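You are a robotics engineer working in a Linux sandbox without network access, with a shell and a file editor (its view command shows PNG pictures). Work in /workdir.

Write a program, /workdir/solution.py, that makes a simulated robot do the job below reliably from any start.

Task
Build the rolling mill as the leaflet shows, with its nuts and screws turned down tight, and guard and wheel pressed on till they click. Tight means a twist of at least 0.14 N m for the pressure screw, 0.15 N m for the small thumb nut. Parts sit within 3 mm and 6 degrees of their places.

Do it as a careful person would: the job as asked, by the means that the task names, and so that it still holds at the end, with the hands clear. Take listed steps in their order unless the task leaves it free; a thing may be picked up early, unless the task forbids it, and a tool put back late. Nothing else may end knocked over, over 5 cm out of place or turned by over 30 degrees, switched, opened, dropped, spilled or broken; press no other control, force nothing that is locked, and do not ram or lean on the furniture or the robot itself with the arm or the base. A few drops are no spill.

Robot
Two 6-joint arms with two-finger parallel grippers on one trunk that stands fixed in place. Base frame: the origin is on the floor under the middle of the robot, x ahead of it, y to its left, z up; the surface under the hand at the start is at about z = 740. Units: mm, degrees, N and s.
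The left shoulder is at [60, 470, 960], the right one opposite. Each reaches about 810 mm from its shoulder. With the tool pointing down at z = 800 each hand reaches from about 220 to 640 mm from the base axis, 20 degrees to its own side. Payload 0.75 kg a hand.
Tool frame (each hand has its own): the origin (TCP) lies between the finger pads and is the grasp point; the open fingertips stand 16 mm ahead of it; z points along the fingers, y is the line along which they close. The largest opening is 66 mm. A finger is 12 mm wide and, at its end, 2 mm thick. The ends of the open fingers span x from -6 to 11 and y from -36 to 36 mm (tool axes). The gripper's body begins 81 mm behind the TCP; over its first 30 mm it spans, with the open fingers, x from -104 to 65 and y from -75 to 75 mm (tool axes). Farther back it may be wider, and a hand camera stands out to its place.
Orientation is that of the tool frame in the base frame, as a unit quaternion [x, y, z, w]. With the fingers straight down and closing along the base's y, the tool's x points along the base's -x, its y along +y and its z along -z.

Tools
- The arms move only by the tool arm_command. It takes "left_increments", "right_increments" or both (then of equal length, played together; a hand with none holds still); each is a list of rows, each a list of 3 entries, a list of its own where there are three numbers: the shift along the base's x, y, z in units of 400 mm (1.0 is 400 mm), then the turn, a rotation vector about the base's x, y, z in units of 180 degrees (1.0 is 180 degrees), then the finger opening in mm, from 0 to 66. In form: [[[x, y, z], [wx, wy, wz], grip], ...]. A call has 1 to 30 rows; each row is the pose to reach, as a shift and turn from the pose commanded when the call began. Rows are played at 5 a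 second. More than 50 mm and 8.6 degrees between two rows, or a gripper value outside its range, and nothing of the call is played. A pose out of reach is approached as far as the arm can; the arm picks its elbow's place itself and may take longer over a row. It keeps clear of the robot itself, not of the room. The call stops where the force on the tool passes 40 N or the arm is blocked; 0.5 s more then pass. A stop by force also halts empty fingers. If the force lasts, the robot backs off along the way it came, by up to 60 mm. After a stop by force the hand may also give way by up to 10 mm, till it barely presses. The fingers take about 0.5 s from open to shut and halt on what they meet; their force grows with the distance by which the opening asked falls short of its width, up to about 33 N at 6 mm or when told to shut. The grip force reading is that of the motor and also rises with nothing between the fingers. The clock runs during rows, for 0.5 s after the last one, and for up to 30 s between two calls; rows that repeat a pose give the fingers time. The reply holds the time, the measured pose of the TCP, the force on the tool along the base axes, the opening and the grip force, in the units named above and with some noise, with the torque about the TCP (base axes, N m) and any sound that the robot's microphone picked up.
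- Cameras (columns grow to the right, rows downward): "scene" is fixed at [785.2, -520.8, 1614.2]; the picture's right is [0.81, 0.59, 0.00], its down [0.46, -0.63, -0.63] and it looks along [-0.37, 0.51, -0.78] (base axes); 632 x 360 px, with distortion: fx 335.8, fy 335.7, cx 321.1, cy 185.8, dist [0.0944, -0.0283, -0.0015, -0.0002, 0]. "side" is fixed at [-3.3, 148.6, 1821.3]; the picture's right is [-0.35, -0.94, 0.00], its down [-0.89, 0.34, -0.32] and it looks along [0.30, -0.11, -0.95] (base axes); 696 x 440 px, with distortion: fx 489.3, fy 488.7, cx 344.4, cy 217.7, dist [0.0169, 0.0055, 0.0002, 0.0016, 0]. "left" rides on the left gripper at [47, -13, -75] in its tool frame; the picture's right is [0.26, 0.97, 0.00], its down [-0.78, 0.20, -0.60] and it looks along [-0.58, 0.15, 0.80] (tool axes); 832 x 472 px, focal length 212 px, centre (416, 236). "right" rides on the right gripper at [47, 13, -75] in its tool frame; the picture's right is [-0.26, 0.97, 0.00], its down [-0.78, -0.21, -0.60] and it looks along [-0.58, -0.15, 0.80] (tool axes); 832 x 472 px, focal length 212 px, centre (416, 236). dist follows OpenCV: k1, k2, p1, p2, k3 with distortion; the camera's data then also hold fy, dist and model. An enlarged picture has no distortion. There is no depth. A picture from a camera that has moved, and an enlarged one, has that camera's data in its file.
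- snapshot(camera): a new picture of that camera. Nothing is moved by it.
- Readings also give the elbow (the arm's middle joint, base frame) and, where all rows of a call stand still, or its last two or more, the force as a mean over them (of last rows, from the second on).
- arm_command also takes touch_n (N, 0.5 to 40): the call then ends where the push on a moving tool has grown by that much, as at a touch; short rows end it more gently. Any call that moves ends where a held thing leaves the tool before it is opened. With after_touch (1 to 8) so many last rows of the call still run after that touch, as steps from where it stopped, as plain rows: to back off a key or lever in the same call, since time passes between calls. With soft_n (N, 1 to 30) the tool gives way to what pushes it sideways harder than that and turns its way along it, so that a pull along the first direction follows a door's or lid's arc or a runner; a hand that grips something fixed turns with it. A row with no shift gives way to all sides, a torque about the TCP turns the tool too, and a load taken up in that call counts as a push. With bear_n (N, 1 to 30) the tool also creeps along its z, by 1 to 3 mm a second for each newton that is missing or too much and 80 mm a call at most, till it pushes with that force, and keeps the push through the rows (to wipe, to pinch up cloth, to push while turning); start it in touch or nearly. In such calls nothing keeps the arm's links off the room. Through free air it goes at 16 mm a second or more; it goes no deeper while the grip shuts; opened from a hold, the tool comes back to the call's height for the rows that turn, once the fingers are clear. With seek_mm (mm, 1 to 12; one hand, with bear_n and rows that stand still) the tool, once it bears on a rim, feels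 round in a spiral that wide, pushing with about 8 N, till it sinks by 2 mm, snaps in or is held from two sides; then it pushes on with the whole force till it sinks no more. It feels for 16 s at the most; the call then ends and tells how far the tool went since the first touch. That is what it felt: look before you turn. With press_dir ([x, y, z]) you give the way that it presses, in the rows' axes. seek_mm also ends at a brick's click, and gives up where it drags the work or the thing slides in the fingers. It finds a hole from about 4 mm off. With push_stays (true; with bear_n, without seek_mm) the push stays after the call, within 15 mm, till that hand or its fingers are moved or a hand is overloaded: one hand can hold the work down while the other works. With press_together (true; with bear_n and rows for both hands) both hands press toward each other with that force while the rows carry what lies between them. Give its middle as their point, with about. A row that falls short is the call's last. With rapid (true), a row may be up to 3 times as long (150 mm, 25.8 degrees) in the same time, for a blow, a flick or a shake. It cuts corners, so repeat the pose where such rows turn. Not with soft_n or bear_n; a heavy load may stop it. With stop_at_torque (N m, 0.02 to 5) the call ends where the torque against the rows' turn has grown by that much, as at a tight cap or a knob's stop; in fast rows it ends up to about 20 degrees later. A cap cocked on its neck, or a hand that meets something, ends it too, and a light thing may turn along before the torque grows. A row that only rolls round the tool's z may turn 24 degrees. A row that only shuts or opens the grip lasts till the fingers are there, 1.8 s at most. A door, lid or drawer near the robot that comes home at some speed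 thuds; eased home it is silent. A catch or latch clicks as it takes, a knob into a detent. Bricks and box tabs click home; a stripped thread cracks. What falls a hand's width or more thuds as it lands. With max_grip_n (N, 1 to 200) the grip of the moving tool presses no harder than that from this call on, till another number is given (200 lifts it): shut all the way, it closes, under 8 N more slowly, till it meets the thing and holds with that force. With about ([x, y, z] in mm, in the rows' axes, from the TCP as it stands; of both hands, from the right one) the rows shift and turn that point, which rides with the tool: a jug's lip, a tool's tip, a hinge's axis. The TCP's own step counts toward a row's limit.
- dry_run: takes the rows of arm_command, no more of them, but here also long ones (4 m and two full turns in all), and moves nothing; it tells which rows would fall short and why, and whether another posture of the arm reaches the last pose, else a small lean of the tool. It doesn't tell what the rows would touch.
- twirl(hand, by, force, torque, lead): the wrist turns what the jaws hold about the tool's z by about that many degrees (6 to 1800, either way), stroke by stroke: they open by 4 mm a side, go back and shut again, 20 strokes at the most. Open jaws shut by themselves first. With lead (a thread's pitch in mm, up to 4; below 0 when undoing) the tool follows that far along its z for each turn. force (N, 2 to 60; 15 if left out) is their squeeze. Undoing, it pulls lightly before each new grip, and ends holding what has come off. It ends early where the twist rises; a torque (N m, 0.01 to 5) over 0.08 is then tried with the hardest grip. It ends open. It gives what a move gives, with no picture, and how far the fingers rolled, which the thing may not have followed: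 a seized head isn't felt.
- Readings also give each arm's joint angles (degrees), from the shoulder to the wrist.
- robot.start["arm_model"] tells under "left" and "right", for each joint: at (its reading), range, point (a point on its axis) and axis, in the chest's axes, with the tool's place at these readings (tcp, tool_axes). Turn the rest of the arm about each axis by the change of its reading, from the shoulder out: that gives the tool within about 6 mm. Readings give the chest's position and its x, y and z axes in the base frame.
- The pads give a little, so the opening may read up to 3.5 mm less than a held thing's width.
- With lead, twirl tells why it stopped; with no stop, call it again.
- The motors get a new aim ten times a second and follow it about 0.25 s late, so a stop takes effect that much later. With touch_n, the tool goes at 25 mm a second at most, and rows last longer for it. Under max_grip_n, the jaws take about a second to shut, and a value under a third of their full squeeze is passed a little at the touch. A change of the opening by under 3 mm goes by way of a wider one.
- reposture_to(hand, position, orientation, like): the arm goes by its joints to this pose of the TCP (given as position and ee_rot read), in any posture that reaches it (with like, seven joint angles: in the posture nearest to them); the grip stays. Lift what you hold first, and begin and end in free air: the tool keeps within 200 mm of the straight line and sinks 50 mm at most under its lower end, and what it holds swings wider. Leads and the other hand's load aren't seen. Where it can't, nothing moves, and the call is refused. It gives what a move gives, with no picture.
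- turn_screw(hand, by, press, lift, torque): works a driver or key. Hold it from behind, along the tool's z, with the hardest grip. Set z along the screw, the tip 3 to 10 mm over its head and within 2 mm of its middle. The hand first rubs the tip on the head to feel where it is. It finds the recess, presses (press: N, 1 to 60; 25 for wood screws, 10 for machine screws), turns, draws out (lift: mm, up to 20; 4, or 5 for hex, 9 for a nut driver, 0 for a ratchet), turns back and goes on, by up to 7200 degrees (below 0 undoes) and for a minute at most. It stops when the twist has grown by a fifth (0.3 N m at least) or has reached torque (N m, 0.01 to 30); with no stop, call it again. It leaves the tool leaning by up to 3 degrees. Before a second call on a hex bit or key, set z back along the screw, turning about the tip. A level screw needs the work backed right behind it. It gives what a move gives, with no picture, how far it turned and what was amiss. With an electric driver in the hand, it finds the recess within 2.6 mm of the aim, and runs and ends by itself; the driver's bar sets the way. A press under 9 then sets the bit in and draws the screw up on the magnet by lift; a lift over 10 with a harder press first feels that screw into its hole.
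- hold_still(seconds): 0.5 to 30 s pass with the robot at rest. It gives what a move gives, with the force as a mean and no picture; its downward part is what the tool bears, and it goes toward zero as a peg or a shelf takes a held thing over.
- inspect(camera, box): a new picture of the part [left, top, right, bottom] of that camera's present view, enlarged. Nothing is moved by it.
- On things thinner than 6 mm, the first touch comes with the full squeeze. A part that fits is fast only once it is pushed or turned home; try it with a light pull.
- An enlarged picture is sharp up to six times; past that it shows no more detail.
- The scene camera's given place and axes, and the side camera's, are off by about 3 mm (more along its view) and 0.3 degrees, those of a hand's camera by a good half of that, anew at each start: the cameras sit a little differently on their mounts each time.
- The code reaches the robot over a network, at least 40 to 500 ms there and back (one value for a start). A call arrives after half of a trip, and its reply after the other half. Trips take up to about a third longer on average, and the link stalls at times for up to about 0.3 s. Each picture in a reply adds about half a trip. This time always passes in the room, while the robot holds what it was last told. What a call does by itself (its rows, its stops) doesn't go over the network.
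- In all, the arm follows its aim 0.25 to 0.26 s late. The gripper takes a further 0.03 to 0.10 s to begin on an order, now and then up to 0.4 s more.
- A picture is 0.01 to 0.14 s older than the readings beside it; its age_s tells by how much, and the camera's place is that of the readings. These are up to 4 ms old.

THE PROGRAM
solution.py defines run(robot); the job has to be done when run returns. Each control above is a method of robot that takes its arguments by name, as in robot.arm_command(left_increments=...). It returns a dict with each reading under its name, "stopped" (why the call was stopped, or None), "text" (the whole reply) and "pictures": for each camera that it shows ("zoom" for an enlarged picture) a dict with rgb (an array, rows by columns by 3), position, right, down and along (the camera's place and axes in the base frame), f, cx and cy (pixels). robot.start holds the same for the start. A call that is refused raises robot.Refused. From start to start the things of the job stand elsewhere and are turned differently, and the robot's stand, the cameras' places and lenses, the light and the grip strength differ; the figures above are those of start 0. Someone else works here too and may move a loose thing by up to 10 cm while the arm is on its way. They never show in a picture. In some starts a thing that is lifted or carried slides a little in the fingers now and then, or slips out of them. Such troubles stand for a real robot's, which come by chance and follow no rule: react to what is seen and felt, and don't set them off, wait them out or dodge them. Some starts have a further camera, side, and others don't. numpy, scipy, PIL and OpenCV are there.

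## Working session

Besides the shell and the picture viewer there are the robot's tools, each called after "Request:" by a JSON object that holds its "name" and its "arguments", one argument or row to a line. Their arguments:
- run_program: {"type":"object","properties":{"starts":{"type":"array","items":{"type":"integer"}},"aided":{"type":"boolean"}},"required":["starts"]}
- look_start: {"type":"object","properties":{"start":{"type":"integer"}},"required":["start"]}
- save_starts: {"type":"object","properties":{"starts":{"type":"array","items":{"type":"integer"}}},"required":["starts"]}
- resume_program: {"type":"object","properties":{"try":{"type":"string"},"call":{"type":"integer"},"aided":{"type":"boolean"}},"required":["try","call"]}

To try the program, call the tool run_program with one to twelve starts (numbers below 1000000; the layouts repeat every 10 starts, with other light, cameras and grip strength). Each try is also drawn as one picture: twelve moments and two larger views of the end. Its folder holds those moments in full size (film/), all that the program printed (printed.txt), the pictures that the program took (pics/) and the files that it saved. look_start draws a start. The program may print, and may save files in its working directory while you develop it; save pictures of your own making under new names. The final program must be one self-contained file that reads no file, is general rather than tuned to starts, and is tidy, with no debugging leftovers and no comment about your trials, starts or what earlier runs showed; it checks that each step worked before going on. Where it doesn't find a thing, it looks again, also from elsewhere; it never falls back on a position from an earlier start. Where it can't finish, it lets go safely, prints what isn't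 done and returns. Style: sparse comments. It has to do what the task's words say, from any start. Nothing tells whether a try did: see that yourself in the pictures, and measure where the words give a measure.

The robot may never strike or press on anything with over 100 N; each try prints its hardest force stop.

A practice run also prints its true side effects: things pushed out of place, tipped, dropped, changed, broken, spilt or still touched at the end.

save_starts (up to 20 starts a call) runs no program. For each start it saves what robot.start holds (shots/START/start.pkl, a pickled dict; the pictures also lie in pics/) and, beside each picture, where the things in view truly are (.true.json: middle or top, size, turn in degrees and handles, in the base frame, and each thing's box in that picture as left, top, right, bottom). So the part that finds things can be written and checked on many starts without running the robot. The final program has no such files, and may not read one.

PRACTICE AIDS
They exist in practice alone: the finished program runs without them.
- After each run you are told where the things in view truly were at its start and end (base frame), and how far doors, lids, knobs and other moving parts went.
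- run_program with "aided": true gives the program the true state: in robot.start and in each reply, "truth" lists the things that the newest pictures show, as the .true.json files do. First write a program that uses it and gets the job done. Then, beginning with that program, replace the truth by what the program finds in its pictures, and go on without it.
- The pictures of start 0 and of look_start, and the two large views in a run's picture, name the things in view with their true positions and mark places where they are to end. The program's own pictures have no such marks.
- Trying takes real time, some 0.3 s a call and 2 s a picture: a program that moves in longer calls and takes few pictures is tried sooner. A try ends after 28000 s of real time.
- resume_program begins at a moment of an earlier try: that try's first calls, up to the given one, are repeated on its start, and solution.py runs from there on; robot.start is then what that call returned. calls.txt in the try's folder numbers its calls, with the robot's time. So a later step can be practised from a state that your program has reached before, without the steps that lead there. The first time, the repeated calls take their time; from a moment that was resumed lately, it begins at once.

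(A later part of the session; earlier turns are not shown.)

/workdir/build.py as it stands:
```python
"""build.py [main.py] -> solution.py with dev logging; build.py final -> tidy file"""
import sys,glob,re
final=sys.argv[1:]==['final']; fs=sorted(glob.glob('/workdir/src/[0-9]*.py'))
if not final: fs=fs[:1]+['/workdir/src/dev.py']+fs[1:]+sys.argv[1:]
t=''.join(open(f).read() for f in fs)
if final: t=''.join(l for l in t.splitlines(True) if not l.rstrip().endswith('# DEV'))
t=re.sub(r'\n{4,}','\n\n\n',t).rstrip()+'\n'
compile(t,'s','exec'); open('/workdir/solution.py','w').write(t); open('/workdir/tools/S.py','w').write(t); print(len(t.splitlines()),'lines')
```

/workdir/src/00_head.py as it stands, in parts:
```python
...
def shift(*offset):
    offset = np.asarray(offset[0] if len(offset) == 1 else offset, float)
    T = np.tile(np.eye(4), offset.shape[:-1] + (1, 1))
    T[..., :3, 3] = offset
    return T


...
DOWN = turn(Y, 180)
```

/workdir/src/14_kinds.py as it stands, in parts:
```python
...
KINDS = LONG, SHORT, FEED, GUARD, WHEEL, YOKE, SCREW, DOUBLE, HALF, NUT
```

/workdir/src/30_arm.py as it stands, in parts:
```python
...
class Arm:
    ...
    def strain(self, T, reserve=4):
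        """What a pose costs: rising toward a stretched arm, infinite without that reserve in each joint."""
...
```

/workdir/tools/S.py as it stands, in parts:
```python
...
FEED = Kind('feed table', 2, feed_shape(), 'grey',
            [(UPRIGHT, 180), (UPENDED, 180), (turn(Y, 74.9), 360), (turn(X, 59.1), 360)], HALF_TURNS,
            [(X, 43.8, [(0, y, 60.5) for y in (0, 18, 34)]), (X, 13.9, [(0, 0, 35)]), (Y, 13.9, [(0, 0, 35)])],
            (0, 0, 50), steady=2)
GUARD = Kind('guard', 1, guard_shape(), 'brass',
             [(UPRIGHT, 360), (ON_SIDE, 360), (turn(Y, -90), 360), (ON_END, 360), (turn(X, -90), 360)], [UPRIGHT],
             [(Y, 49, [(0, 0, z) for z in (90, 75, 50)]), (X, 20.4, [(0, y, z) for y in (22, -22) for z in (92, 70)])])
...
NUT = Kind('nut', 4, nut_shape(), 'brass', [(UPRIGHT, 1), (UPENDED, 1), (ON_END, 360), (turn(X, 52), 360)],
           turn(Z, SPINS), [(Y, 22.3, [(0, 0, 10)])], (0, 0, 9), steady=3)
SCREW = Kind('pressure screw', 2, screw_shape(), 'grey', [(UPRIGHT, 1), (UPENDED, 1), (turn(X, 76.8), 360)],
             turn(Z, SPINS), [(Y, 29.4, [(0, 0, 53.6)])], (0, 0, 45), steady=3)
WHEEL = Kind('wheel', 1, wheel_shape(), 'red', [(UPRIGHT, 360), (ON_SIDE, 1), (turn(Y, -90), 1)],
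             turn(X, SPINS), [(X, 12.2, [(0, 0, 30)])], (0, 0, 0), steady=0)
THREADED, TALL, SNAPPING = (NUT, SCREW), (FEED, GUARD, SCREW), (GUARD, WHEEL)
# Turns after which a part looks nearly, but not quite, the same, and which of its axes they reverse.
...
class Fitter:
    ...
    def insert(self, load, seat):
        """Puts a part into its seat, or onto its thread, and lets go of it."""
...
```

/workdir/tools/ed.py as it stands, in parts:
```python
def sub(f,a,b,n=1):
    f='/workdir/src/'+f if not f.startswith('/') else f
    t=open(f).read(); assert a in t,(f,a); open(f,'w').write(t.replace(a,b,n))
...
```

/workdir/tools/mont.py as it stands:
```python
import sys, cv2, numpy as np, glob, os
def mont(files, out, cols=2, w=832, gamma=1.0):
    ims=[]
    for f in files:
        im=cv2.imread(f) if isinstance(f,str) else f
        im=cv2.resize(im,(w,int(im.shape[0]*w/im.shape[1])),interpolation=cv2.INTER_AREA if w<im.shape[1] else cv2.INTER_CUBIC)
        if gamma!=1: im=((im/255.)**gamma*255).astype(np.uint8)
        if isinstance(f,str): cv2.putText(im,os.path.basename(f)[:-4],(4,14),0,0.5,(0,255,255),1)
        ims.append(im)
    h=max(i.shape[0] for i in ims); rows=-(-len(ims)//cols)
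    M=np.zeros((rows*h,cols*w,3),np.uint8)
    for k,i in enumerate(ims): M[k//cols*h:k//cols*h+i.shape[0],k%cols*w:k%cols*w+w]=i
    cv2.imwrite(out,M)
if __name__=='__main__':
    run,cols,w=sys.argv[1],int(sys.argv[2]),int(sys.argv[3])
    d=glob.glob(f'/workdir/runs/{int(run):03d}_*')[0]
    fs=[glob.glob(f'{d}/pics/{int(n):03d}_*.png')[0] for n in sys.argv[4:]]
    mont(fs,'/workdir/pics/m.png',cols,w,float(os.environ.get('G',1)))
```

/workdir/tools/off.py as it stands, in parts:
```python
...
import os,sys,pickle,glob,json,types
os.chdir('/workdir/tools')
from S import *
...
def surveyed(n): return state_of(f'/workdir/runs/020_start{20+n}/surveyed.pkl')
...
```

```bash
cd /workdir; cat src/60_work.py
```

```text
# ---------------------------------------------------------------- handling

class Load:
    """A part in a hand; hold is its pose in the tool's axes."""

    def __init__(self, arm, part, hold, width):
        self.arm, self.part, self.hold, self.width = arm, part, hold, width
        self.kind, self.shape, self.origin = part.kind, part.kind.shape, part.pose

    @property
    def pose(self):
        return self.arm.pose @ self.hold

    @property
    def points(self):
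        return apply(self.hold, self.shape.corners)

    @property
    def held(self):
        return -5 < self.arm.gap - self.width < 2.5

    def check(self):
        if not self.held:
            raise Trouble(f'the {self.kind.name} is not in the fingers')

    def measure(self, others):
        """Finds how the part really sits between the pads: it may have slid or swung there."""
        self.check()
        kind, shape, view = self.kind, self.shape, self.arm.close_up(self.shape, self.pose, 9)
        axes, self.part.pose = np.kron(np.eye(2), view.tool[:3, :3]), view.tool @ self.hold
        prior = axes @ np.diag(np.array([0.7, 4, 0.7, 3, 1, 2.5]) ** -2) @ axes.T
        fit = Fit(shape, self.part.pose, [view], 4, others, prior)
        if fit.score < 0.85 * kind.clearest or norm(step_between(self.part.pose, fit.pose)[:3]) > 3:
            slips = itertools.product((0, 9, -9, 20, -20), ((0, 0), (0, 6), (6, 2), (-6, 2)))
            starts = [shift(x, 0, z) @ about(PAD + 8 * Z, turn(Y, slant)) @ self.hold for slant, (x, z) in slips]
            fits = [fit] + [Fit(shape, view.tool @ hold, [view], 5, others, prior) for hold in starts]
            mask, in_sight = colours(view)[kind.colour], 0.8 * max(fit.seen, 0.1)
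            fit = max(fits, key=lambda f: likeness(kind, f, view, mask, others, in_sight) + 0.02 * (f is fits[0]))
        fit, self.part.lead = righted(kind, fit, view, others, self.part.belief(fit.pose))
        log('  held', self.kind.name, fit.score, fit.seen, step_between(self.hold, inv(view.tool) @ fit.pose, self.shape.centre), self.arm.gap)  # DEV
        show(view, [(self.shape, fit.pose)], others)  # DEV
        self.hold, self.part.pose = inv(view.tool) @ fit.pose, fit.pose


# Where a nut or screw stands between the pads while it is turned, in the tool's axes.
AXLE = np.array([3.0, 0, 11])
# How far to the sides of the aim a part is tried in turn: along the camera's view, and across it.
RETRIES = (0, 0), (0, 0), (1.2, 0), (-1.2, 0), (0, 1), (0, -1), (2.2, 0)


class Fitter:
    def __init__(self, robot):
        self.robot, self.scene = robot, Scene(robot)
        self.planner, self.load = Planner(self.scene), None
        self.fitted, self.clicked, self.hauls = {}, False, 0
        _F.append(self)  # DEV

    def standoff(self, arm, tool, terrain, distance=45):
        """A pose behind the given one from which the open hand can look at the work."""
        for rise in range(0, 100, 10):
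            T = arm.raised(tool @ shift(0, 0, -distance), tool[2, 3] - distance * tool[2, 2] + rise)
            if terrain.room(T, hand_points(OPEN), 10) > 8:
                break
        return T

    def approach(self, arm, part, onward):
        """Looks at a part from behind the grasp that suits both how it lies and the onward costs."""
        scene, kind, seen_from = self.scene, part.kind, None
        for attempt in range(6):
            terrain, pose = scene.terrain([part]), scene.bedded(part)
            choices = [pickings(arm, kind, pose, terrain)]
            if seen_from is not None:
                choices.append(pickings(arm, kind, pose, terrain, near=seen_from))
            costs = np.array([holds.cost + kind.grasps[2] + onward - (2 + attempt) * k for k, holds in enumerate(choices)])
            stay, k = np.unravel_index(costs.argmin(), costs.shape)
            if costs[stay, k] == np.inf:
                break
            holds = choices[stay]
            tool = part.pose @ inv(pose) @ holds.tool[k]
            if stay:
                log('pick', arm.name, kind.name, part.middle, 'cost', holds.cost[k], kind.grasps[2][k], onward[k], 'tilt', angle(tool[:3, 2], -Z), 'open', holds.opening[k], kind.grasps[1][k], 'askew', holds.askew, 'lead', part.lead)  # DEV
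                return tool, kind.grasps[1][k], holds.opening[k], holds.askew
            scene.travel(arm, self.standoff(arm, tool, scene.terrain()), opening=OPEN, rest=3)
            if not scene.examine(arm, part):
                scene.lose(part)
                raise Trouble(f'the {kind.name} is not where it was')
            scene.review(arm, part)
            seen_from = tool if attempt or scene.make_sure(arm, part) else None
        raise Trouble(f'there is no grasp for the {kind.name}')

    def pick(self, arm, part, onward):
        tool, width, opening, askew = self.approach(arm, part, onward)
        way, arm.grip = tool[:3, 2], opening
        depth = 16 - apply(inv(tool) @ part.pose, part.kind.shape.corners)[:, 2].min()
        before = shift(-way * (min(depth, 22) + 12)) @ tool
        arm.line(before, 10, rest=2)
        if not arm.creep(tool, way, PAD + 10 * Z, 7):
            arm.line(before, 8, rest=1)
            raise Trouble(f'the hand met something by the {part.kind.name}')
        hold = inv(arm.pose) @ about(apply(tool, PAD), turn(Z, askew)) @ part.pose
        load = Load(arm, part, shift(0, -(inv(arm.pose) @ tool)[1, 3], 0) @ hold, width)
        arm.jaws(0)
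        log('  gap', arm.gap, arm.force)  # DEV
        if not load.held:
            self.let_go(arm, max(opening, arm.gap + 6))
            raise Trouble(f'the fingers have missed the {part.kind.name}')
        self.load = load
        arm.line(shift(part.way_out) @ arm.goal, 8, rest=1)
        load.check()
        part.way_out = 40 * Z
        return load

    def let_go(self, arm, opening, back=35, way=None):
        arm.jaws(opening)
        self.load = None
        arm.line(shift(-back * (arm.goal[:3, 2] if way is None else way)) @ arm.goal, 9, rest=2)

    def set_down(self, load, pose):
        arm, part, scene = load.arm, load.part, self.scene
        terrain = scene.terrain([part])
        for height in (22, 14):
            holds = Holds(arm, load.kind, pose, terrain, load=load)
            if holds.cost[0] == np.inf:
                raise Trouble(f'the {load.kind.name} cannot be put down as it is held')
            if height > 20:
                scene.travel(arm, shift(0, 0, height) @ holds.tool[0], load.points, terrain, rest=3)
                load.measure(scene.things([part], boards=False))
        arm.line(shift(0, 0, height) @ holds.tool[0], 8, rest=1)
        if arm.creep(shift(0, 0, 3) @ holds.tool[0], -Z, load.hold[:3, 3], 6):
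            arm.line(shift(0, 0, -6) @ arm.goal, 3, rest=1)
        log('set down', load.kind.name, step_between(holds.tool[0], arm.pose), arm.force)  # DEV
        if arm.pose[2, 3] > holds.tool[0, 2, 3] + 7:
            raise Trouble(f'something is in the way of putting the {load.kind.name} down')
        load.check()
        part.pose = load.pose
        self.let_go(arm, holds.opening[0])
        arm.jaws(OPEN)
        if not scene.examine(arm, part, 8):
            scene.lose(part)
            scene.track()

    def hover(self, load, seat):
        """Carries a part to just short of its seat; the seat's twin that it takes, and how it is let go."""
        arm, scene = load.arm, self.scene
        terrain = scene.terrain([load.part])
        for _ in range(3):
            holds, before = self.planner.at_seat(arm, seat, terrain, load=load), load.hold
            if holds.cost[0] == np.inf:
                break
            T = scene.frame @ seat.short(seat.travel + 18) @ holds.twin[0] @ inv(load.hold)
            scene.travel(arm, T, load.points, terrain, rest=3)
            load.measure(scene.things([load.part], boards=False))
            if norm(step_between(before, load.hold, load.shape.centre)) < 6:
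                return holds.twin[0], holds.opening[0], holds.early[0]
        raise Trouble(f'the {load.kind.name} cannot be fitted as it is held')

    def aim(self, load, seat, twin):
        """Measures part and frame in one camera; the tool's pose with the part seated, and the way in."""
        load.part.pose = load.pose
        mouth = apply(seat.short(seat.entry - 5), load.shape.centre * (1, 1, 0) + grid(28, 40, 12, 99))
        frame = self.scene.sight_frame(load.arm, mouth)
        return frame @ seat.pose @ twin @ inv(load.hold), frame[:3, :3] @ seat.way

    def engage(self, load, seat, twin, depth):
        """Brings the part to its seat's mouth and in by depth; tries again where it lands on the rim."""
        arm, others = load.arm, self.scene.things([load.part], boards=False)

        def inside():
            log('  engage', seat.kind.name, along, across, 'in', seat.entry - (tool - arm.pose)[:3, 3] @ way, 'of', depth, step_between(tool, arm.pose, foot)[3:] @ np.c_[np.cross(side, way), side], arm.force)  # DEV
            return seat.entry - (tool - arm.pose)[:3, 3] @ way > depth - 3

        for along, across in RETRIES:
            tool, way = self.aim(load, seat, twin)
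            foot = load.hold[:3, 3]
            side = unit(np.cross(way, apply(tool, foot) - apply(tool, arm.given_mount[:3, 3])))
            offset = along * np.cross(side, way) + across * side
            if seat.kind is GUARD:
                offset = 1.5 * (offset - self.scene.frame[:3, 0])
            if arm.creep(shift(offset - way * (seat.entry + 2.5)) @ tool, way, foot, within=0.7):
                arm.line(shift(way * (depth + 4)) @ arm.goal, 3, rest=1)
                if not inside():
                    arm.wiggle(way, foot)
            if inside():
                return tool, way
            left = (tool - arm.pose)[:3, 3] @ way
            arm.line(shift(-way * (max(left, seat.entry) + 14)) @ tool, 6, rest=3)
            arm.settle()
            load.measure(others)
        raise Trouble(f'the {seat.kind.name} does not go in')

    def insert(self, load, seat):
        """Puts a part into its seat, or onto its thread, and lets go of it."""
        arm, part, kind = load.arm, load.part, seat.kind
        twin, opening, early = self.hover(load, seat)
        arm.clicked, rest = False, early + seat.thread
        tool, way = self.engage(load, seat, twin, min(9, seat.entry - rest))
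        arm.line(shift(way * (2 * (not early) - rest)) @ tool, 6, rest=2)
        if kind in SNAPPING:
            arm.press(way, 16 if kind is GUARD else 4)
            arm.relax()
        short = step_between(load.pose, tool @ load.hold)[3:] @ way
        log('  in', kind.name, 'early', early, 'short', short, step_between(tool, arm.pose, load.hold[:3, 3]), arm.force, arm.clicked)  # DEV
        if load.held and (short > rest + 7 or kind is GUARD and not arm.clicked):
            arm.line(shift(-way * (seat.travel + 12)) @ tool, 6)
            raise Trouble(f'the {kind.name} does not go home')
        back = np.clip(seat.travel + 20, 45, 80) - 20 * bool(seat.thread)
        self.let_go(arm, opening, back, None if kind is WHEEL else way)
        part.seat, part.quality, self.fitted[seat], self.clicked = seat.pose @ twin, 2, part, arm.clicked
        part.pose = self.scene.frame @ part.seat
        arm.jaws(OPEN)
        if kind is GUARD and not arm.clicked:
            self.unseat(seat)

    def sight_seated(self, arm, seat):
        """The frame's pose in this hand's camera, and the fit of the part in a seat, slid along its way in."""
        scene, part, shape = self.scene, self.fitted[seat], seat.kind.shape
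        frame = scene.sight_frame(arm, apply(part.seat, shape.centre + grid(30, 40, 20, 99)))
        others = [(FRAME, frame)] + [(p.kind.shape, frame @ p.seat) for p in self.fitted.values() if p is not part]
        view = arm.close_up(shape, frame @ shift(-6 * seat.way) @ part.seat, 14)
        loose = abs(seat.way) + X * (seat.kind in (LONG, SHORT))
        axes = np.kron(np.eye(2), frame[:3, :3])
        prior = axes @ np.diag(np.r_[0.3, 0.3, 0.3, 8 * (1 - loose)]) @ axes.T
        fits = [Fit(shape, frame @ shift(-rise * seat.way) @ part.seat, [view], 3.5, others, prior)
                for rise in np.arange(0, min(seat.entry, 20) + 5, 4)]
        fit = max(fits, key=lambda fit: fit.score * (fit.seen > 0.2))
        show(view, [(shape, fit.pose)], others)  # DEV
        log('gauge', seat.kind.name, np.array([f.score for f in fits]), fit.seen, step_between(part.seat, inv(frame) @ fit.pose, shape.centre), 'ray', angle(fit.pose[:3, 3] - view.pose[:3, 3], -Z))  # DEV
        return frame, fit

    def gauge(self, seat, most):
        """The frame's pose, and how far the part of a seat stands proud; it is loose again if by more than most."""
        scene, part, arm, centre = self.scene, self.fitted[seat], self.scene.busy, seat.kind.shape.centre
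        middle, way = apply(scene.frame @ part.seat, centre), scene.frame[:3, :3] @ seat.way
        rays, best = [way], 0
        for attempt in range(4):
            if attempt and not scene.look(arm, middle, 135 + seat.kind.shape.radius, unlike=rays):
                break
            rays.append(middle - arm.camera[:3, 3])
            if not attempt and (angle(rays[-1], way) < 12 or not arm.sees(middle[None]).all()):
                continue
            frame, fit = self.sight_seated(arm, seat)
            height = -step_between(part.seat, inv(frame) @ fit.pose, centre)[3:] @ seat.way
            clear = fit.score * (fit.seen > 0.2) / seat.kind.clearest
            if clear > (0.55 if attempt else 0.65) and -5 < height < most:
                return frame, height
            if clear > best:
                best, part.pose = clear, fit.pose
        self.unseat(seat)

    def unseat(self, seat):
        log('UNSEAT', seat.kind.name)  # DEV
        part = self.fitted.pop(seat)
        part.seat, part.quality, part.lead = None, 0.6, 0.0
        part.way_out = -self.scene.frame[:3, :3] @ seat.way * (seat.travel + 15)
        raise Trouble(f'the {seat.kind.name} is not in its place')

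    def wind_down(self, seat):
        """Turns a nut or screw on its thread with the wrist, grip after grip, till it is tight."""
        scene, part, (_, width, (knob,)) = self.scene, self.fitted[seat], seat.kind.pinches[0]
        grips, opening = shift(knob) @ DOWN @ turn(Z, SPINS) @ shift(-AXLE), width + 12
        above = scene.frame @ seat.short(seat.entry + 20) @ grips
        arm = min(scene.arms, key=lambda arm: arm.strain(above, 0).min() + (arm is not scene.busy))
        k = abs(arm.joints(above)[:, 5] - arm.want[5]).argmin()
        scene.travel(arm, above[k], opening=opening + 10, rest=3)
        frame, height = self.gauge(seat, seat.entry - 1.5)
        if norm(arm.goal - above[k]) > 1:
            scene.travel(arm, above[k], opening=opening + 10, rest=3)
        tool, snug, arm.grip = frame @ seat.pose @ grips[k], False, opening
        def say(what): log('  ', what, arm.reply['clock'], 'q7', arm.q[5], 'gap', arm.gap, 'F', arm.force, 'T', arm.torque[2], 'off', step_between(tool, arm.pose, AXLE)[3:], 'lag', (arm.want - arm.q)[5])  # DEV
        arm.creep(shift(0, 0, height) @ tool, -Z, AXLE, 9, 2)
        for stroke in range(int(height) + 6):
            arm.roll(-SPIN, shift(0, 0, height) @ tool, AXLE)
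            arm.home_in(AXLE)
            arm.jaws(0)
            if not Load(arm, part, None, width).held:
                break
            if snug and self.tighten(arm, shift(0, 0, height) @ tool):
                self.let_go(arm, opening, 35)
                arm.jaws(OPEN)
                return self.confirm_down(seat)
            height = max(min(height, seat.thread + 1) - 1, 0)
            snug = not arm.roll(SPIN, shift(0, 0, height - 5 * (stroke == 0)) @ tool, AXLE, stop_at_torque=0.11)
            say(f'stroke {height:.1f}')  # DEV
            arm.jaws(opening)
            arm.settle()
        self.let_go(arm, opening, 40)
        raise Trouble(f'the {seat.kind.name} does not get tight')

    def tighten(self, arm, T):
        """Turns on slowly; True once the twist is well over that asked for, or all that the pads can pass on."""
        twists = [0.0] * 3
        for spin in range(7, 200, 7):
            arm.roll(spin - SPIN, T, AXLE, 3, rest=2)
            twists.append(-arm.torque @ T[:3, 2])
            tight = min(twists[-2:]) > 0.3 or min(twists[-4:]) > 0.19
            if tight or spin > 70 and max(twists[-3:]) < 0.15:
                break
        log('   twists', np.array(twists[3:]))  # DEV
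        return tight

    def confirm_down(self, seat):
        if self.gauge(seat, seat.entry)[1] > 4:
            raise Trouble(f'the {seat.kind.name} has jammed on its way down')

    def press_wheel(self, seat):
        """Presses on the hub with both fingertips."""
        scene = self.scene
        terrain, pushes = scene.terrain([p for p in scene.parts if p.kind in (WHEEL, LONG)]), seat.pose @ HUB_PUSHES
        tools, out = scene.frame @ pushes, shift(scene.frame[:3, 0] * 30)
        steep = np.where(terrain.room(tools, hand_points(HUB_GAP), 6) > 5, 5 * tools[:, 2, 2], np.inf)
        costs = [arm.strain(tools) + arm.strain(out @ tools) + steep
                 + (np.maximum(norm(arm.wrist(tools), axis=1) - 480, 0) / 40) ** 2 for arm in scene.arms]
        side, k = np.unravel_index(np.argmin(costs), (2, len(tools)))
        log('press wheel', side, k, np.min(costs, 1), tools[k][:3, 2])  # DEV
        if costs[side][k] == np.inf:
            raise Trouble('no hand gets at the hub of the wheel')
        arm = scene.arms[side]
        for _ in range(2):
            scene.travel(arm, out @ tools[k], opening=HUB_GAP, rest=3)
            frame = scene.sight_frame(arm, grid((40, 95), 45, (20, 110), 99))
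            tool, way, arm.clicked = frame @ pushes[k], frame[:3, :3] @ seat.way, False
            arm.creep(shift(-way * 10) @ tool, way, (0, 0, 16))
            arm.line(tool, 3, rest=1)
            arm.press(way, 20)
            log('  pressed', step_between(tool, arm.pose), arm.force, arm.clicked)  # DEV
            arm.line(out @ tool, 8, rest=2)
            if arm.clicked:
                return
            arm.jaws(OPEN)
            self.gauge(seat, seat.entry)
        self.unseat(seat)

    def fetch(self, seat):
        """Brings a part for the seat into a hand that can fit it."""
        scene, planner = self.scene, self.planner
        for _ in range(6):
            if all(part.seat is not None for part in scene.parts if part.kind is seat.kind):
                scene.seek([seat.kind])
            scene.weed()
            loose = [part for part in scene.parts if part.kind is seat.kind and part.seat is None]
            if not loose:
                raise Trouble(f'a {seat.kind.name} was not found')
            loose = [part for part in loose if norm(part.way_out - 40 * Z)] or loose
            cost, arm, end, part = min(((*planner.route(part, seat), part) for part in loose), key=first)
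            if cost == np.inf:
                for part in loose:
                    self.make_room(part)
                break
            terrain = scene.terrain([part])
            log('route', seat.kind.name, cost, arm.name, 'seat' if end is seat else end[:3, 3], arm.reply['clock'])  # DEV
            if end is seat:
                return self.pick(arm, part, planner.at_seat(arm, seat, terrain).cost)
            self.set_down(self.pick(arm, part, Holds(arm, part.kind, end, terrain).cost), end)
        raise Trouble(f'there is no way to bring a {seat.kind.name} to its place')

    def make_room(self, part):
        """Takes a closer look at a part that no hand gets at, and moves a neighbour that is in the way."""
        scene = self.scene

        def effort(*but):
            terrain = scene.terrain([part, *but])
            return min(pickings(arm, part.kind, scene.bedded(part), terrain).cost.min() for arm in scene.arms)

        arm = min(scene.arms, key=lambda arm: norm(part.middle - arm.shoulder))
        if part not in scene.parts or not scene.look(arm, part.middle, 150 + part.kind.shape.radius):
            return
        if not scene.examine(arm, part):
            return scene.lose(part)
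        scene.review(arm, part)
        for other in [p for p in scene.parts if p is not part and p.seat is None and p.kind.steady]:
            if norm(other.middle - part.middle) < 130 and effort(other) < effort() - 3:
                return self.clear_away(other, np.r_[part.middle[:2], TABLE] + grid(50, 50, (0, 0), 25))

    def clear_away(self, part, keep_clear, frame=None):
        seat = next(seat for seat in SEATS if seat.kind is part.kind and seat not in self.fitted)
        cost, arm, end = self.planner.route(part, seat, keep_clear, frame)
        if cost == np.inf:
            raise Trouble(f'the {part.kind.name} cannot be moved out of the way')
        self.set_down(self.pick(arm, part, Holds(arm, part.kind, end, self.scene.terrain([part])).cost), end)

    def recover(self):
        """Gets the hand clear and empty after some trouble, and finds what has gone astray."""
        scene, load, arm = self.scene, self.load, self.scene.busy
        if load and not load.held:
            load.part.pose, self.load = load.pose, None
            scene.lose(load.part)
        if arm:
            arm.mishaps.append(arm.bound_for)
            for _ in range(2):
                if arm.line(arm.raised(arm.goal, min(arm.goal[2, 3] + 40, TABLE + 260)), 10, rest=3):
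                    break
            arm.settle()
        if scene.unsure:
            free = [arm for arm in scene.arms if not self.load or arm is not self.load.arm]
            scene.find_frame(max(free, key=lambda arm: arm is scene.busy), [scene.frame[:2, 3], *FRAME_SPOTS])
        if self.load:
            self.put_aside(self.load)
        scene.track()

    def put_aside(self, load):
        """Sets a part down as it rests best, or back where it was, or else as it happens to be held."""
        kind, terrain, planner = load.kind, self.scene.terrain([load.part]), self.planner
        origin = [load.origin] * bool(norm((load.origin - self.scene.frame)[:2, 3]) > 110)
        anyhow = [(placed(DOWN @ load.hold, 0), 360)]
        for stops in (planner.stops(kind, terrain) + origin, planner.stops(kind, terrain, depth=4),
                      planner.stops(kind, terrain, rests=anyhow)):
            costs = [Holds(load.arm, kind, T, terrain, load=load).cost[0] + norm((T - load.pose)[:3, 3]) / 100
                     - 9 * (T is load.origin and kind in (LONG, SHORT)) for T in stops]
            if min(costs, default=np.inf) < np.inf:
                return self.set_down(load, stops[np.argmin(costs)])
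        raise Trouble(f'there is no place to put the {kind.name} down')

    def persist(self, step, *details):
        """Does a step, anew each time that it goes wrong."""
        for attempt in range(8):
            try:
                if attempt:
                    self.recover()
                step(*details)
            except (Trouble, self.robot.Refused, np.linalg.LinAlgError) as trouble:
                log('TROUBLE', trouble)  # DEV
                last = trouble
            else:
                for arm in self.scene.arms:
                    arm.mishaps.clear()
                return
        raise Trouble(last)

    def fit(self, seat):
        if seat not in self.fitted:
            self.insert(self.fetch(seat), seat)
        if seat.thread:
            self.wind_down(seat)
        elif seat.kind not in SNAPPING:
            self.gauge(seat, 3.5)
        elif not self.clicked:
            self.press_wheel(seat)

    def bring_frame_near(self):
        self.scene.weed()
        while self.hauls < 4 and (haul := self.planner.haul(5 + 9 * self.hauls)):
            swept = np.r_[haul.swept, apply(haul.end, FRAME_RIM * 1.3)]
            for part in haul.in_way:
                self.clear_away(part, swept[swept[:, 2] < TABLE + 2 * part.kind.shape.radius + 15], haul.end)
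            self.haul(haul)
            self.hauls += 1

    def haul(self, haul):
        """Both hands take a post and slide the frame along the table: it is too heavy for one."""
        scene, gripping = self.scene, []
        try:
            for arm, grip in sorted(zip(scene.arms, haul.grips), key=lambda hand: hand[0] is not scene.busy):
                scene.busy = arm
                scene.travel(arm, self.standoff(arm, scene.frame @ grip, scene.terrain()), opening=OPEN, rest=3)
                tool, arm.grip = scene.sight_frame(arm, grip[:3, 3] + grid(45, 45, 40, 99)) @ grip, 44
                gripping.append(arm)
                arm.line(tool @ shift(0, 0, -38), 10, rest=2)
                if not arm.creep(tool, tool[:3, 2], stride=11, within=2):
                    raise Trouble('the hand met something by the frame')
                arm.jaws(0)
                log('  gap', arm.gap, arm.force)  # DEV
            count = int(norm(step_between(scene.frame, haul.end) / [3, 3, 3, 5, 5, 5])) + 1
            moves = blend(scene.frame, haul.end, count) @ inv(scene.frame)
            paths = {arm: arm.joints(moves @ arm.goal) for arm in scene.arms}
            for chunk in np.array_split(np.arange(count), count // 5 + 1):
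                done = send({arm: arm.aims(paths[arm][chunk]) for arm in scene.arms})
                log('   haul', *[(step_between(arm.goal, arm.pose), arm.force, arm.gap) for arm in scene.arms])  # DEV
                if not done:
                    break
            guess = levelled(scene.arms[1].pose @ inv(haul.grips[1]))
        finally:
            for arm in gripping:
                arm.relax()
            for arm in gripping:
                self.let_go(arm, 44, 45)
            last = scene.busy
            scene.park(next((arm for arm in gripping if arm is not last), None))
            scene.busy = last
        last.jaws(OPEN)
        scene.refind_frame(last, [guess, haul.end])

    def get_bearings(self):
        """Finds the frame, works out from it how each arm truly stands, and surveys the table."""
        scene = self.scene
        for arm in scene.arms:
            scene.park(arm)
        for arm in scene.arms:
            scene.find_frame(arm, [T[:2, 3] for T in scene.frames[-1:]] + list(FRAME_SPOTS), moved=not scene.frames)
            scene.calibrate(arm)
        scene.survey()

    def leave(self):
        """Ends with the hands empty and clear of the work."""
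        if self.load:
            self.persist(self.recover)
        self.persist(lambda: self.scene.park(self.scene.busy))
```

```bash
cd /workdir; cat src/90_run.py src/dev.py mains/m7.py; cat tools/why.py tools/t13.py tools/t16.py; cat tools/T tools/P tools/R
```

```text
def run(robot):
    fitter, left = Fitter(robot), list(SEATS)
    try:
        fitter.persist(fitter.get_bearings)
        with contextlib.suppress(Trouble):
            fitter.persist(fitter.bring_frame_near)
        while left:
            fitter.persist(fitter.fit, left[0])
            del left[0]
        print('The rolling mill is built.')
    except Trouble as trouble:
        print(f'Stopped: {trouble}. Not done:', ', '.join(seat.kind.name for seat in left))
    with contextlib.suppress(Trouble):
        fitter.leave()
import pickle, time
np.set_printoptions(linewidth=200, suppress=True, precision=2)
_LOG, TRACE, _F = [], [], []
def log(*a):
    if not _LOG: _LOG.append(open('log.txt', 'w'))
    print(*[f'{x:.2f}' if isinstance(x, (float, np.floating)) else re.sub(r'\s+', ' ', str(x)) for x in a], file=_LOG[0], flush=True)
def trace(arm, what, n):
    TRACE.append((arm.name, arm.reply['clock'], n, arm.q.copy(), arm.aim.copy(), arm.want.copy(), arm.slack.copy(), arm.force, arm.gap))
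    if 'out of reach' in arm.reply['text']: log('SHORT', arm.name, arm.reply['clock'], arm.reply['text'].split('out of reach')[1][:200])
    for line in arm.reply['text'].split('\n'):
        if re.search('^heard', line, re.I): log('SOUND', arm.reply['clock'], line[:200])
    if arm.reply['stopped']: log('STOP', arm.name, arm.reply['clock'], arm.reply['stopped'], arm.force)
def keep(name, thing):
    pickle.dump(thing, open(name + '.pkl', 'wb'))

_SHOWN = [0]
def show(view, things, others=()):
    im = ((view.rgb[:, :, ::-1] / 255.) ** .75 * 255).astype('u1').copy()
    for (sh, T), colour in zip(things, ((0, 255, 0), (255, 0, 255), (0, 255, 255)) * 9):
        for x, y in view.edges(sh, T, [o for o in others if o[1] is not T])[1]: cv2.circle(im, (int(x * 16), int(y * 16)), 13, colour, -1, cv2.LINE_AA, 4)
    _SHOWN[0] += 1; cv2.imwrite(f'o{_SHOWN[0]:03d}.jpg', im, [1, 88]); log(f'    [o{_SHOWN[0]:03d}]')

def save_state(f, name):
    sc = f.scene
    keep(name, dict(arms=[{k: v for k, v in a.__dict__.items() if k not in ('robot', 'reply')} for a in sc.arms], frames=sc.frames, sightings=sc.sightings,
                    parts=[(KINDS.index(p.kind), p.pose, p.quality, p.seat, p.spread) for p in sc.parts], leads=[p.lead for p in sc.parts], boards=[(BOARDS.index(s), T) for s, T in sc.boards],
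                    ncalls=getattr(f.robot, 'ncalls', 0), backdrop=sc.backdrop, inland=sc.inland, busy=sc.busy and sc.arms.index(sc.busy), decoys=sc.decoys,
                    fitted=[(SEATS.index(s), sc.parts.index(p)) for s, p in f.fitted.items()]))
    log('SAVED', name, 'clock', max(a.reply['clock'] for a in sc.arms), 'call', getattr(f.robot, 'ncalls', None))
def load_state(robot, path):
    import types
    s = pickle.load(open(path, 'rb')); real = robot.start; robot.ncalls = s.get('ncalls', 0)
    f = Fitter(types.SimpleNamespace(start=pickle.load(open('/workdir/shots/0/start.pkl', 'rb')))); sc = f.scene; f.robot = sc.robot = robot
    for a, d in zip(sc.arms, s['arms']):
        a.__dict__.update(d); a.robot = robot; a.adrift = True
        if real and 'clock' in real: a.reply = real
    sc.frames, sc.sightings, sc.backdrop, sc.inland = s['frames'], s['sightings'], s['backdrop'], s['inland']
    sc.boards = [(BOARDS[k], T) for k, T in s['boards']]; sc.busy = None if s['busy'] is None else sc.arms[s['busy']]
    sc.decoys = s.get('decoys', [])
    for k, T, q, seat, spread in s['parts']:
        p = Part(KINDS[k], T, q, types.SimpleNamespace(pose=shift(400, 0, 1050))); p.seat, p.spread = seat, spread; p.quality = 2 if seat is not None else q; sc.parts.append(p)
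    for p, lead in zip(sc.parts, s.get('leads', [])): p.lead = lead
    f.fitted = {SEATS[i]: sc.parts[j] for i, j in s.get('fitted', [])}
    return f
class Counting:
    """counts the calls, so that a saved state names the call to resume from"""
    def __init__(self, robot): self._r, self.ncalls, self.start, self.Refused = robot, 0, robot.start, robot.Refused
    def __getattr__(self, name):
        def call(**k):
            self.ncalls += 1
            return getattr(self._r, name)(**k)
        return call
def guarded(fn):
    import traceback
    try: fn()
    except Exception:
        log('EXC', ' | '.join(l.strip() for l in traceback.format_exc().splitlines()[-7:] if '^^' not in l and '~~' not in l)); print(traceback.format_exc()[-200:])
    keep('trace', TRACE)
    for f in _F: save_state(f, 'end')


def run(robot):
    f=Fitter(Counting(robot)); sc=f.scene
    def go():
        f.persist(f.get_bearings); log('missing',[k.name for k in sc.missing()],[(p.kind.name[:5],p.middle.round().tolist(),round(float(p.quality),2),round(float(min(p.lead,999)))) for p in sc.parts])
        save_state(f,'surveyed')
        try: f.persist(f.bring_frame_near)
        except Trouble as t: log('FAILED haul',t)
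        save_state(f,'hauled'); fails=0
        for i,seat in enumerate(SEATS):
            try: f.persist(f.fit,seat); log('DONE',i,seat.kind.name,max(a.reply['clock'] for a in sc.arms))
            except Trouble as t:
                log('FAILED',i,seat.kind.name,t); print('FAILED',i,t); fails+=1; save_state(f,f'failed{i}')
                if fails>1 or i<6: break
                f.recover()
        f.leave(); print('END',len(f.fitted),fails)
    guarded(go)
"""why.py RUN_start/state [kind] : pick and route costs of the loose parts"""
from off import *
import time
f=state_of(f'/workdir/runs/{sys.argv[1]}.pkl'); sc=f.scene; marks=[]
print('frame',sc.frame[:2,3].round(),round(heading(sc.frame)))
for p in sc.parts:
    if p.seat is not None or (len(sys.argv)>2 and sys.argv[2] not in p.kind.name): continue
    t=sc.terrain([p]); bare=Terrain(sc.backdrop*0+TABLE,[]); pose=sc.bedded(p)
    seat=next((s for s in SEATS if s.kind is p.kind and s not in f.fitted),None)
    t0=time.time(); r=f.planner.route(p,seat) if seat else (0,None,None)
    print(p.kind.name[:8],p.middle.round(),'q%.2f'%p.quality,'up',p.pose[2,:3].round(1),'pick',[round(float(pickings(a,p.kind,pose,t).cost.min()),1) for a in sc.arms],
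      'bare',[round(float(pickings(a,p.kind,pose,bare).cost.min()),1) for a in sc.arms],'seat',seat and [round(float(f.planner.at_seat(a,seat,t).cost.min()),1) for a in sc.arms],'route %.1f'%r[0],r[1] and r[1].name,r[2] is seat or r[2] is not None and r[2][:3,3].round(),'%.1fs'%(time.time()-t0))
    if r[0]==np.inf: marks.append(p.middle)
cv2.imwrite('/workdir/pics/m.png',tmap(sc,marks=marks))
from off import *
import time
print({k.name:len(k.grasps[0]) for k in KINDS})
for n in range(10):
    f=surveyed(n); sc=f.scene
    bad=[]; t0=time.time()
    for p in sc.parts:
        t=sc.terrain([p]); h=min((pickings(a,p.kind,sc.bedded(p),t) for a in sc.arms),key=lambda h:h.cost.min()); c=h.cost+p.kind.grasps[2]; k=c.argmin()
        if c[k]>5: bad.append((p.kind.name,p.middle.round().tolist(),round(float(c[k]),1),h.askew,round(float(angle(h.tool[k,:3,2],-Z))),float(p.kind.grasps[1][k])))
    print(n,bad,round(time.time()-t0,1))
from off import *
import time
np.set_printoptions(linewidth=250,suppress=True,precision=1)
for n in map(int,sys.argv[1:] or range(10)):
    S.log=lambda *a:None; f=surveyed(n); sc=f.scene; pl=f.planner
    h=pl.haul()
    if h is not None: sc.frames.append(h.end); sc.parts=[p for p in sc.parts if p not in h.in_way]
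    print(n,sc.frame[:2,3],round(heading(sc.frame)),end=' ')
    w=[p for p in sc.parts if p.kind is WHEEL][0]
    print('wheel',w.middle,round(heading(w.pose)),'pick',[round(float(pickings(a,WHEEL,w.pose,sc.terrain([w])).cost.min()),1) for a in sc.arms])
    out=[]
    for step in STEPS:
        for seat in step:
            t=sc.terrain()
            out.append(seat.kind.name[:5]+' '+'/'.join('%.0f'%(pl.at_seat(a,seat,t).cost+seat.kind.grasps[2]).min() for a in sc.arms))
            p=Part(seat.kind,sc.frame@seat.pose,2,types.SimpleNamespace(pose=shift(0,0,0))); p.seat=seat.pose
            sc.parts.append(p)
            if seat.kind in (LONG,SHORT): sc.parts=[q for q in sc.parts if q.kind is not seat.kind or q is p]
    print('   ',', '.join(out).replace('inf','-'))
#!/bin/bash
# T RUN START : troubles only, with line numbers
grep -n "^TROUBLE\|^STOP\|^FAILED\|^UNSEAT\|^DONE\|^EXC\|^SHORT\|^lost\|^haul\|^SOUND" /workdir/runs/$(printf %03d $1)_start$2/log.txt | sed 's/; the commanded pose is now the measured one//; s/stopped in //; s/(\(left\|right\) hand)//; s/np.float64//g; s/array//g' | grep -v "torque grew" | awk -F'[: ]' '{ if ($2=="DONE") printf "<%s:%s@%d> ",$1,$3,$NF; else print substr($0,1,'${W:-130}') }'; echo
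#!/bin/bash
# P RUN START from to : lines of a log
sed -n "$3,$4p" /workdir/runs/$(printf %03d $1)_start$2/log.txt | grep -v "^ *rec\|^note${G:+\\|$G}" | sed 's/np.float64//g; s/array//g; s/  */ /g; s/\[ /[/g; s/ \]/]/g' | awk '/^ *\[o/ {printf "%s",$0; next} {print substr($0,1,'${W:-150}')}'
#!/bin/bash
# R STATEPATH 'python statements using f, sc' : builds a resume program
cat > /workdir/mains/r.py <<EOT


def run(robot):
    f=load_state(Counting(robot),'/workdir/runs/$1.pkl'); sc=f.scene
    def go():
$(echo "$2" | sed 's/^/        /')
    guarded(go)
EOT
cd /workdir; python3 build.py mains/r.py; python3 -c "
import pickle; print('resume call',pickle.load(open('/workdir/runs/$1.pkl','rb'))['ncalls'])"
```

```bash
cd /workdir; rm -f tools/svparts*.pkl; cat tools/off.py; cat > /tmp/e.py <<'EOF'
import sys; sys.path.insert(0,'/workdir/tools')
from ed import *
sub('14_kinds', 'THREADED, TALL, SNAPPING = (NUT, SCREW), (FEED, GUARD, SCREW), (GUARD, WHEEL)', 'TALL, SNAPPING = (FEED, GUARD, SCREW), (GUARD, WHEEL)')
EOF
cat tools/ed.py; python3 /tmp/e.py; python3 build.py mains/m7.py; python3 tools/lint.py -u
```

```text
"""offline access to a run's pictures with its calibration"""
import os,sys,pickle,glob,json,types
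os.chdir('/workdir/tools')
from S import *
import S
from mont import mont
S.log=lambda *a:None
def rundirs(run): return sorted(glob.glob(f'/workdir/runs/{int(run):03d}_start*'),key=lambda d:int(d.split('start')[-1]))
def picture(f):
    p=json.load(open(f[:-4]+'.json')); p['rgb']=cv2.imread(f)[:,:,::-1].copy(); return p
def arms_of(d):
    c=pickle.load(open(d+'/cal.pkl','rb')); rb=types.SimpleNamespace(start=pickle.load(open('/workdir/shots/0/start.pkl','rb')))
    sc=Scene(rb)
    for a,e,m in zip(sc.arms,c['errors'],c['mount']): a.errors=e; a.given_mount=m; a.gap=66
    sc.frames=[c['frame']]
    if '/015_' in d:
        sc.sightings=[(s[0],0,*s[2:]) for s in c['sight']]; sc.adjust(); sc.adjust()
    return sc,c
def overlay(view,things,gamma=.8,others=(),k=1):
    im=((view.rgb[:,:,::-1]/255.)**gamma*255).astype('u1').copy(); im=cv2.resize(im,None,fx=k,fy=k,interpolation=cv2.INTER_CUBIC)
    for sh,T in things:
        for x,y in (view.edges(sh,T,[o for o in others if o[1] is not T])[1]+.5)*k-.5: cv2.circle(im,(int(x*16),int(y*16)),13,(0,255,0),-1,cv2.LINE_AA,4)
    return im
def truth(n):
    o={}
    for f in glob.glob(f'/workdir/shots/{n%10}/pics/*.true.json'):
        j=json.load(open(f)); j=j['things'] if isinstance(j,dict) and 'things' in j else j
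        for t in j: o[(t['name'],tuple(t['centre']))]=t
    return list(o.values())
def view_of(run,n,arm):
    return View(picture(glob.glob(f'{rundirs(run)[0]}/pics/{n:03d}_*.png')[0]),arm)
def tri(*obs):
    A=np.zeros((3,3)); b=np.zeros(3)
    for v,uv in obs:
        d=unit(v.ground(uv,0)-v.pose[:3,3]); M=np.eye(3)-np.outer(d,d); A+=M; b+=M@v.pose[:3,3]
    return np.linalg.solve(A,b)
def scene_of(n):
    sc,c=arms_of(rundirs(15)[n]); s=pickle.load(open(f'/workdir/tools/scene{n}.pkl','rb'))
    v=types.SimpleNamespace(pose=shift(400,0,1050))
    sc.parts=[Part(KINDS[k],T,q,v) for k,T,q in s['parts']]; sc.boards=[(BOARDS[k],T) for k,T in s['boards']]; sc.backdrop,sc.inland=s['backdrop'],s['inland']; sc.missing(); return sc
def state_of(path):
    rb=types.SimpleNamespace(start=None); return load_state(rb,path)
def surveyed(n): return state_of(f'/workdir/runs/020_start{20+n}/surveyed.pkl')
def tmap(sc,but=(),marks=()):
    h=sc.terrain(but).maps[0]-TABLE; im=cv2.applyColorMap((np.clip(h/260,0,1)**.5*255).astype('u1'),cv2.COLORMAP_TURBO)
    im[(sc.inland.repeat(4,0).repeat(4,1)<=0)]//=2
    for p in marks: cv2.circle(im,(int(p[1]-CORNER[1]),int(p[0]-CORNER[0])),2,(255,255,255),-1)
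    return im[::-1,::-1][100:,100:1500]
def find_pic(d,o):
    """the raw picture behind overlay o"""
    import re
    lines=open(d+'/log.txt').read(); n=len(re.findall(r'\[o\d+\]',lines)); fs=sorted(glob.glob(d+'/pics/*.png'),key=lambda f:int(os.path.basename(f).split('_')[0]))
    ref=cv2.imread(f'{d}/o{o:03d}.jpg',0)[::8,::8].astype('f4'); k=int(len(fs)*o/n); best=(-1,None)
    for f in sorted(fs,key=lambda f:abs(fs.index(f)-k)):
        im=cv2.imread(f,0)[::8,::8].astype('f4')
        if im.shape==ref.shape: best=max(best,(np.corrcoef(im.ravel(),ref.ravel())[0,1],f))
        if best[0]>.97: break
    return best[1]
def sub(f,a,b,n=1):
    f='/workdir/src/'+f if not f.startswith('/') else f
    t=open(f).read(); assert a in t,(f,a); open(f,'w').write(t.replace(a,b,n))
def between(f,a,b,new):
    """replace from the start of a up to (not including) b; b=None: to the end"""
    f='/workdir/src/'+f; t=open(f).read(); i=t.index(a); j=len(t) if b is None else t.index(b,i+1); open(f,'w').write(t[:i]+new+t[j:])
2461 lines
unused what in trace
unused None in guarded
never used THREADED
never used load_stateTraceback (most recent call last):
  File "/tmp/e.py", line 3, in <module>
    sub('14_kinds', 'THREADED, TALL, SNAPPING = (NUT, SCREW), (FEED, GUARD, SCREW), (GUARD, WHEEL)', 'TALL, SNAPPING = (FEED, GUARD, SCREW), (GUARD, WHEEL)')
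    ~~~^^^^^^^^^^^^^^^^^^^^^^^^^^^^^^^^^^^^^^^^^^^^^^^^^^^^^^^^^^^^^^^^^^^^^^^^^^^^^^^^^^^^^^^^^^^^^^^^^^^^^^^^^^^^^^^^^^^^^^^^^^^^^^^^^^^^^^^^^^^^^^^^^^^^^^
  File "/workdir/tools/ed.py", line 3, in sub
    t=open(f).read(); assert a in t,(f,a); open(f,'w').write(t.replace(a,b,n))
      ~~~~^^^
FileNotFoundError: [Errno 2] No such file or directory: '/workdir/src/14_kinds'
```

```bash
cd /workdir; sed -i "s/'14_kinds'/'14_kinds.py'/" /tmp/e.py; python3 /tmp/e.py; python3 build.py mains/m7.py; cd tools; cat > t23.py <<'EOF'
from off import *
import time
for k in KINDS:
    t0=time.time(); g=k.grasps; print(k.name,len(g[0]),'hides',round(float(g[3].mean()),2),'poor',np.percentile(g[2],[0,50,100]),'%.1fs'%(time.time()-t0))
f=surveyed(0); a=f.scene.arms[0]
print(a.strain(shift(400,200,900)@DOWN), a.strain(shift(1400,200,900)@DOWN), a.strain(np.zeros((0,4,4))))
EOF
python3 t23.py; python3 why.py 036_start30/end feed;  python3 why.py 036_start33/end nut; python3 why.py 036_start39/end
```

```text
2461 lines
long roller 296 hides 0.0 poor [0.69 1.45 6.55] 0.1s
short roller 298 hides 0.0 poor [0.68 1.33 5.88] 0.1s
feed table 1332 hides 0.22 poor [0.92 2.23 4.69] 0.6s
guard 2140 hides 0.47 poor [0.31 3.32 5.52] 1.2s
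wheel 290 hides 0.0 poor [2.38 2.67 4.49] 0.3s
yoke 1538 hides 0.0 poor [0.48 2.01 4.74] 0.4s
pressure screw 360 hides 0.17 poor [0.99 1.33 2.86] 0.1s
double bearing 1560 hides 0.0 poor [0.38 1.45 3.58] 0.8s
half bearing 1104 hides 0.0 poor [0.58 1.37 3.24] 0.6s
nut 360 hides 0.0 poor [0.98 1.1  2.54] 0.1s
0.005714125687790193 inf []
frame [357.  26.] 102
feed tab [ 409. -485.  756.] q0.62 up [-1.   0.   0.3] pick [inf, 0.0] bare [inf, 0.0] seat [5.8, inf] route inf None False 3.5s
frame [397.  -1.] 92
nut [ 537. -327.  756.] q0.87 up [-0.  0.  1.] pick [inf, 0.0] bare [inf, 0.0] seat [0.0, 0.3] route 1.5 right True 0.7s
nut [ 455. -284.  755.] q0.85 up [-0.  0.  1.] pick [inf, 0.0] bare [inf, 0.0] seat [0.0, 0.3] route 1.6 right True 0.6s
nut [356. 123. 750.] q0.84 up [0. 0. 1.] pick [0.3, inf] bare [0.0, 0.0] seat [0.0, 0.3] route 1.8 left True 0.9s
nut [ 465. -132.  753.] q0.76 up [-0.  -0.3  0.9] pick [inf, 0.0] bare [3.6, 0.0] seat [0.0, 0.3] route 1.7 right True 0.6s
frame [425. 130.] 127
feed tab [ 735. -174.  776.] q0.79 up [-0. -0.  1.] pick [inf, 0.6] bare [inf, 0.6] seat [0.4, inf] route 14.7 right [ 366. -102.  740.] 1.7s
guard [494. 546. 791.] q0.92 up [-0.  0.  1.] pick [0.0, inf] bare [0.0, inf] seat [inf, inf] route inf None False 8.5s
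yoke [ 672. -325.  754.] q0.75 up [-0. -0.  1.] pick [inf, 0.0] bare [inf, 0.0] seat [0.1, 0.3] route 15.3 right [411. -18. 786.] 1.7s
yoke [ 498. -533.  785.] q0.60 up [ 0. -1.  0.] pick [inf, 0.0] bare [inf, 0.0] seat [0.1, 0.3] route 6.7 right True 0.5s
```

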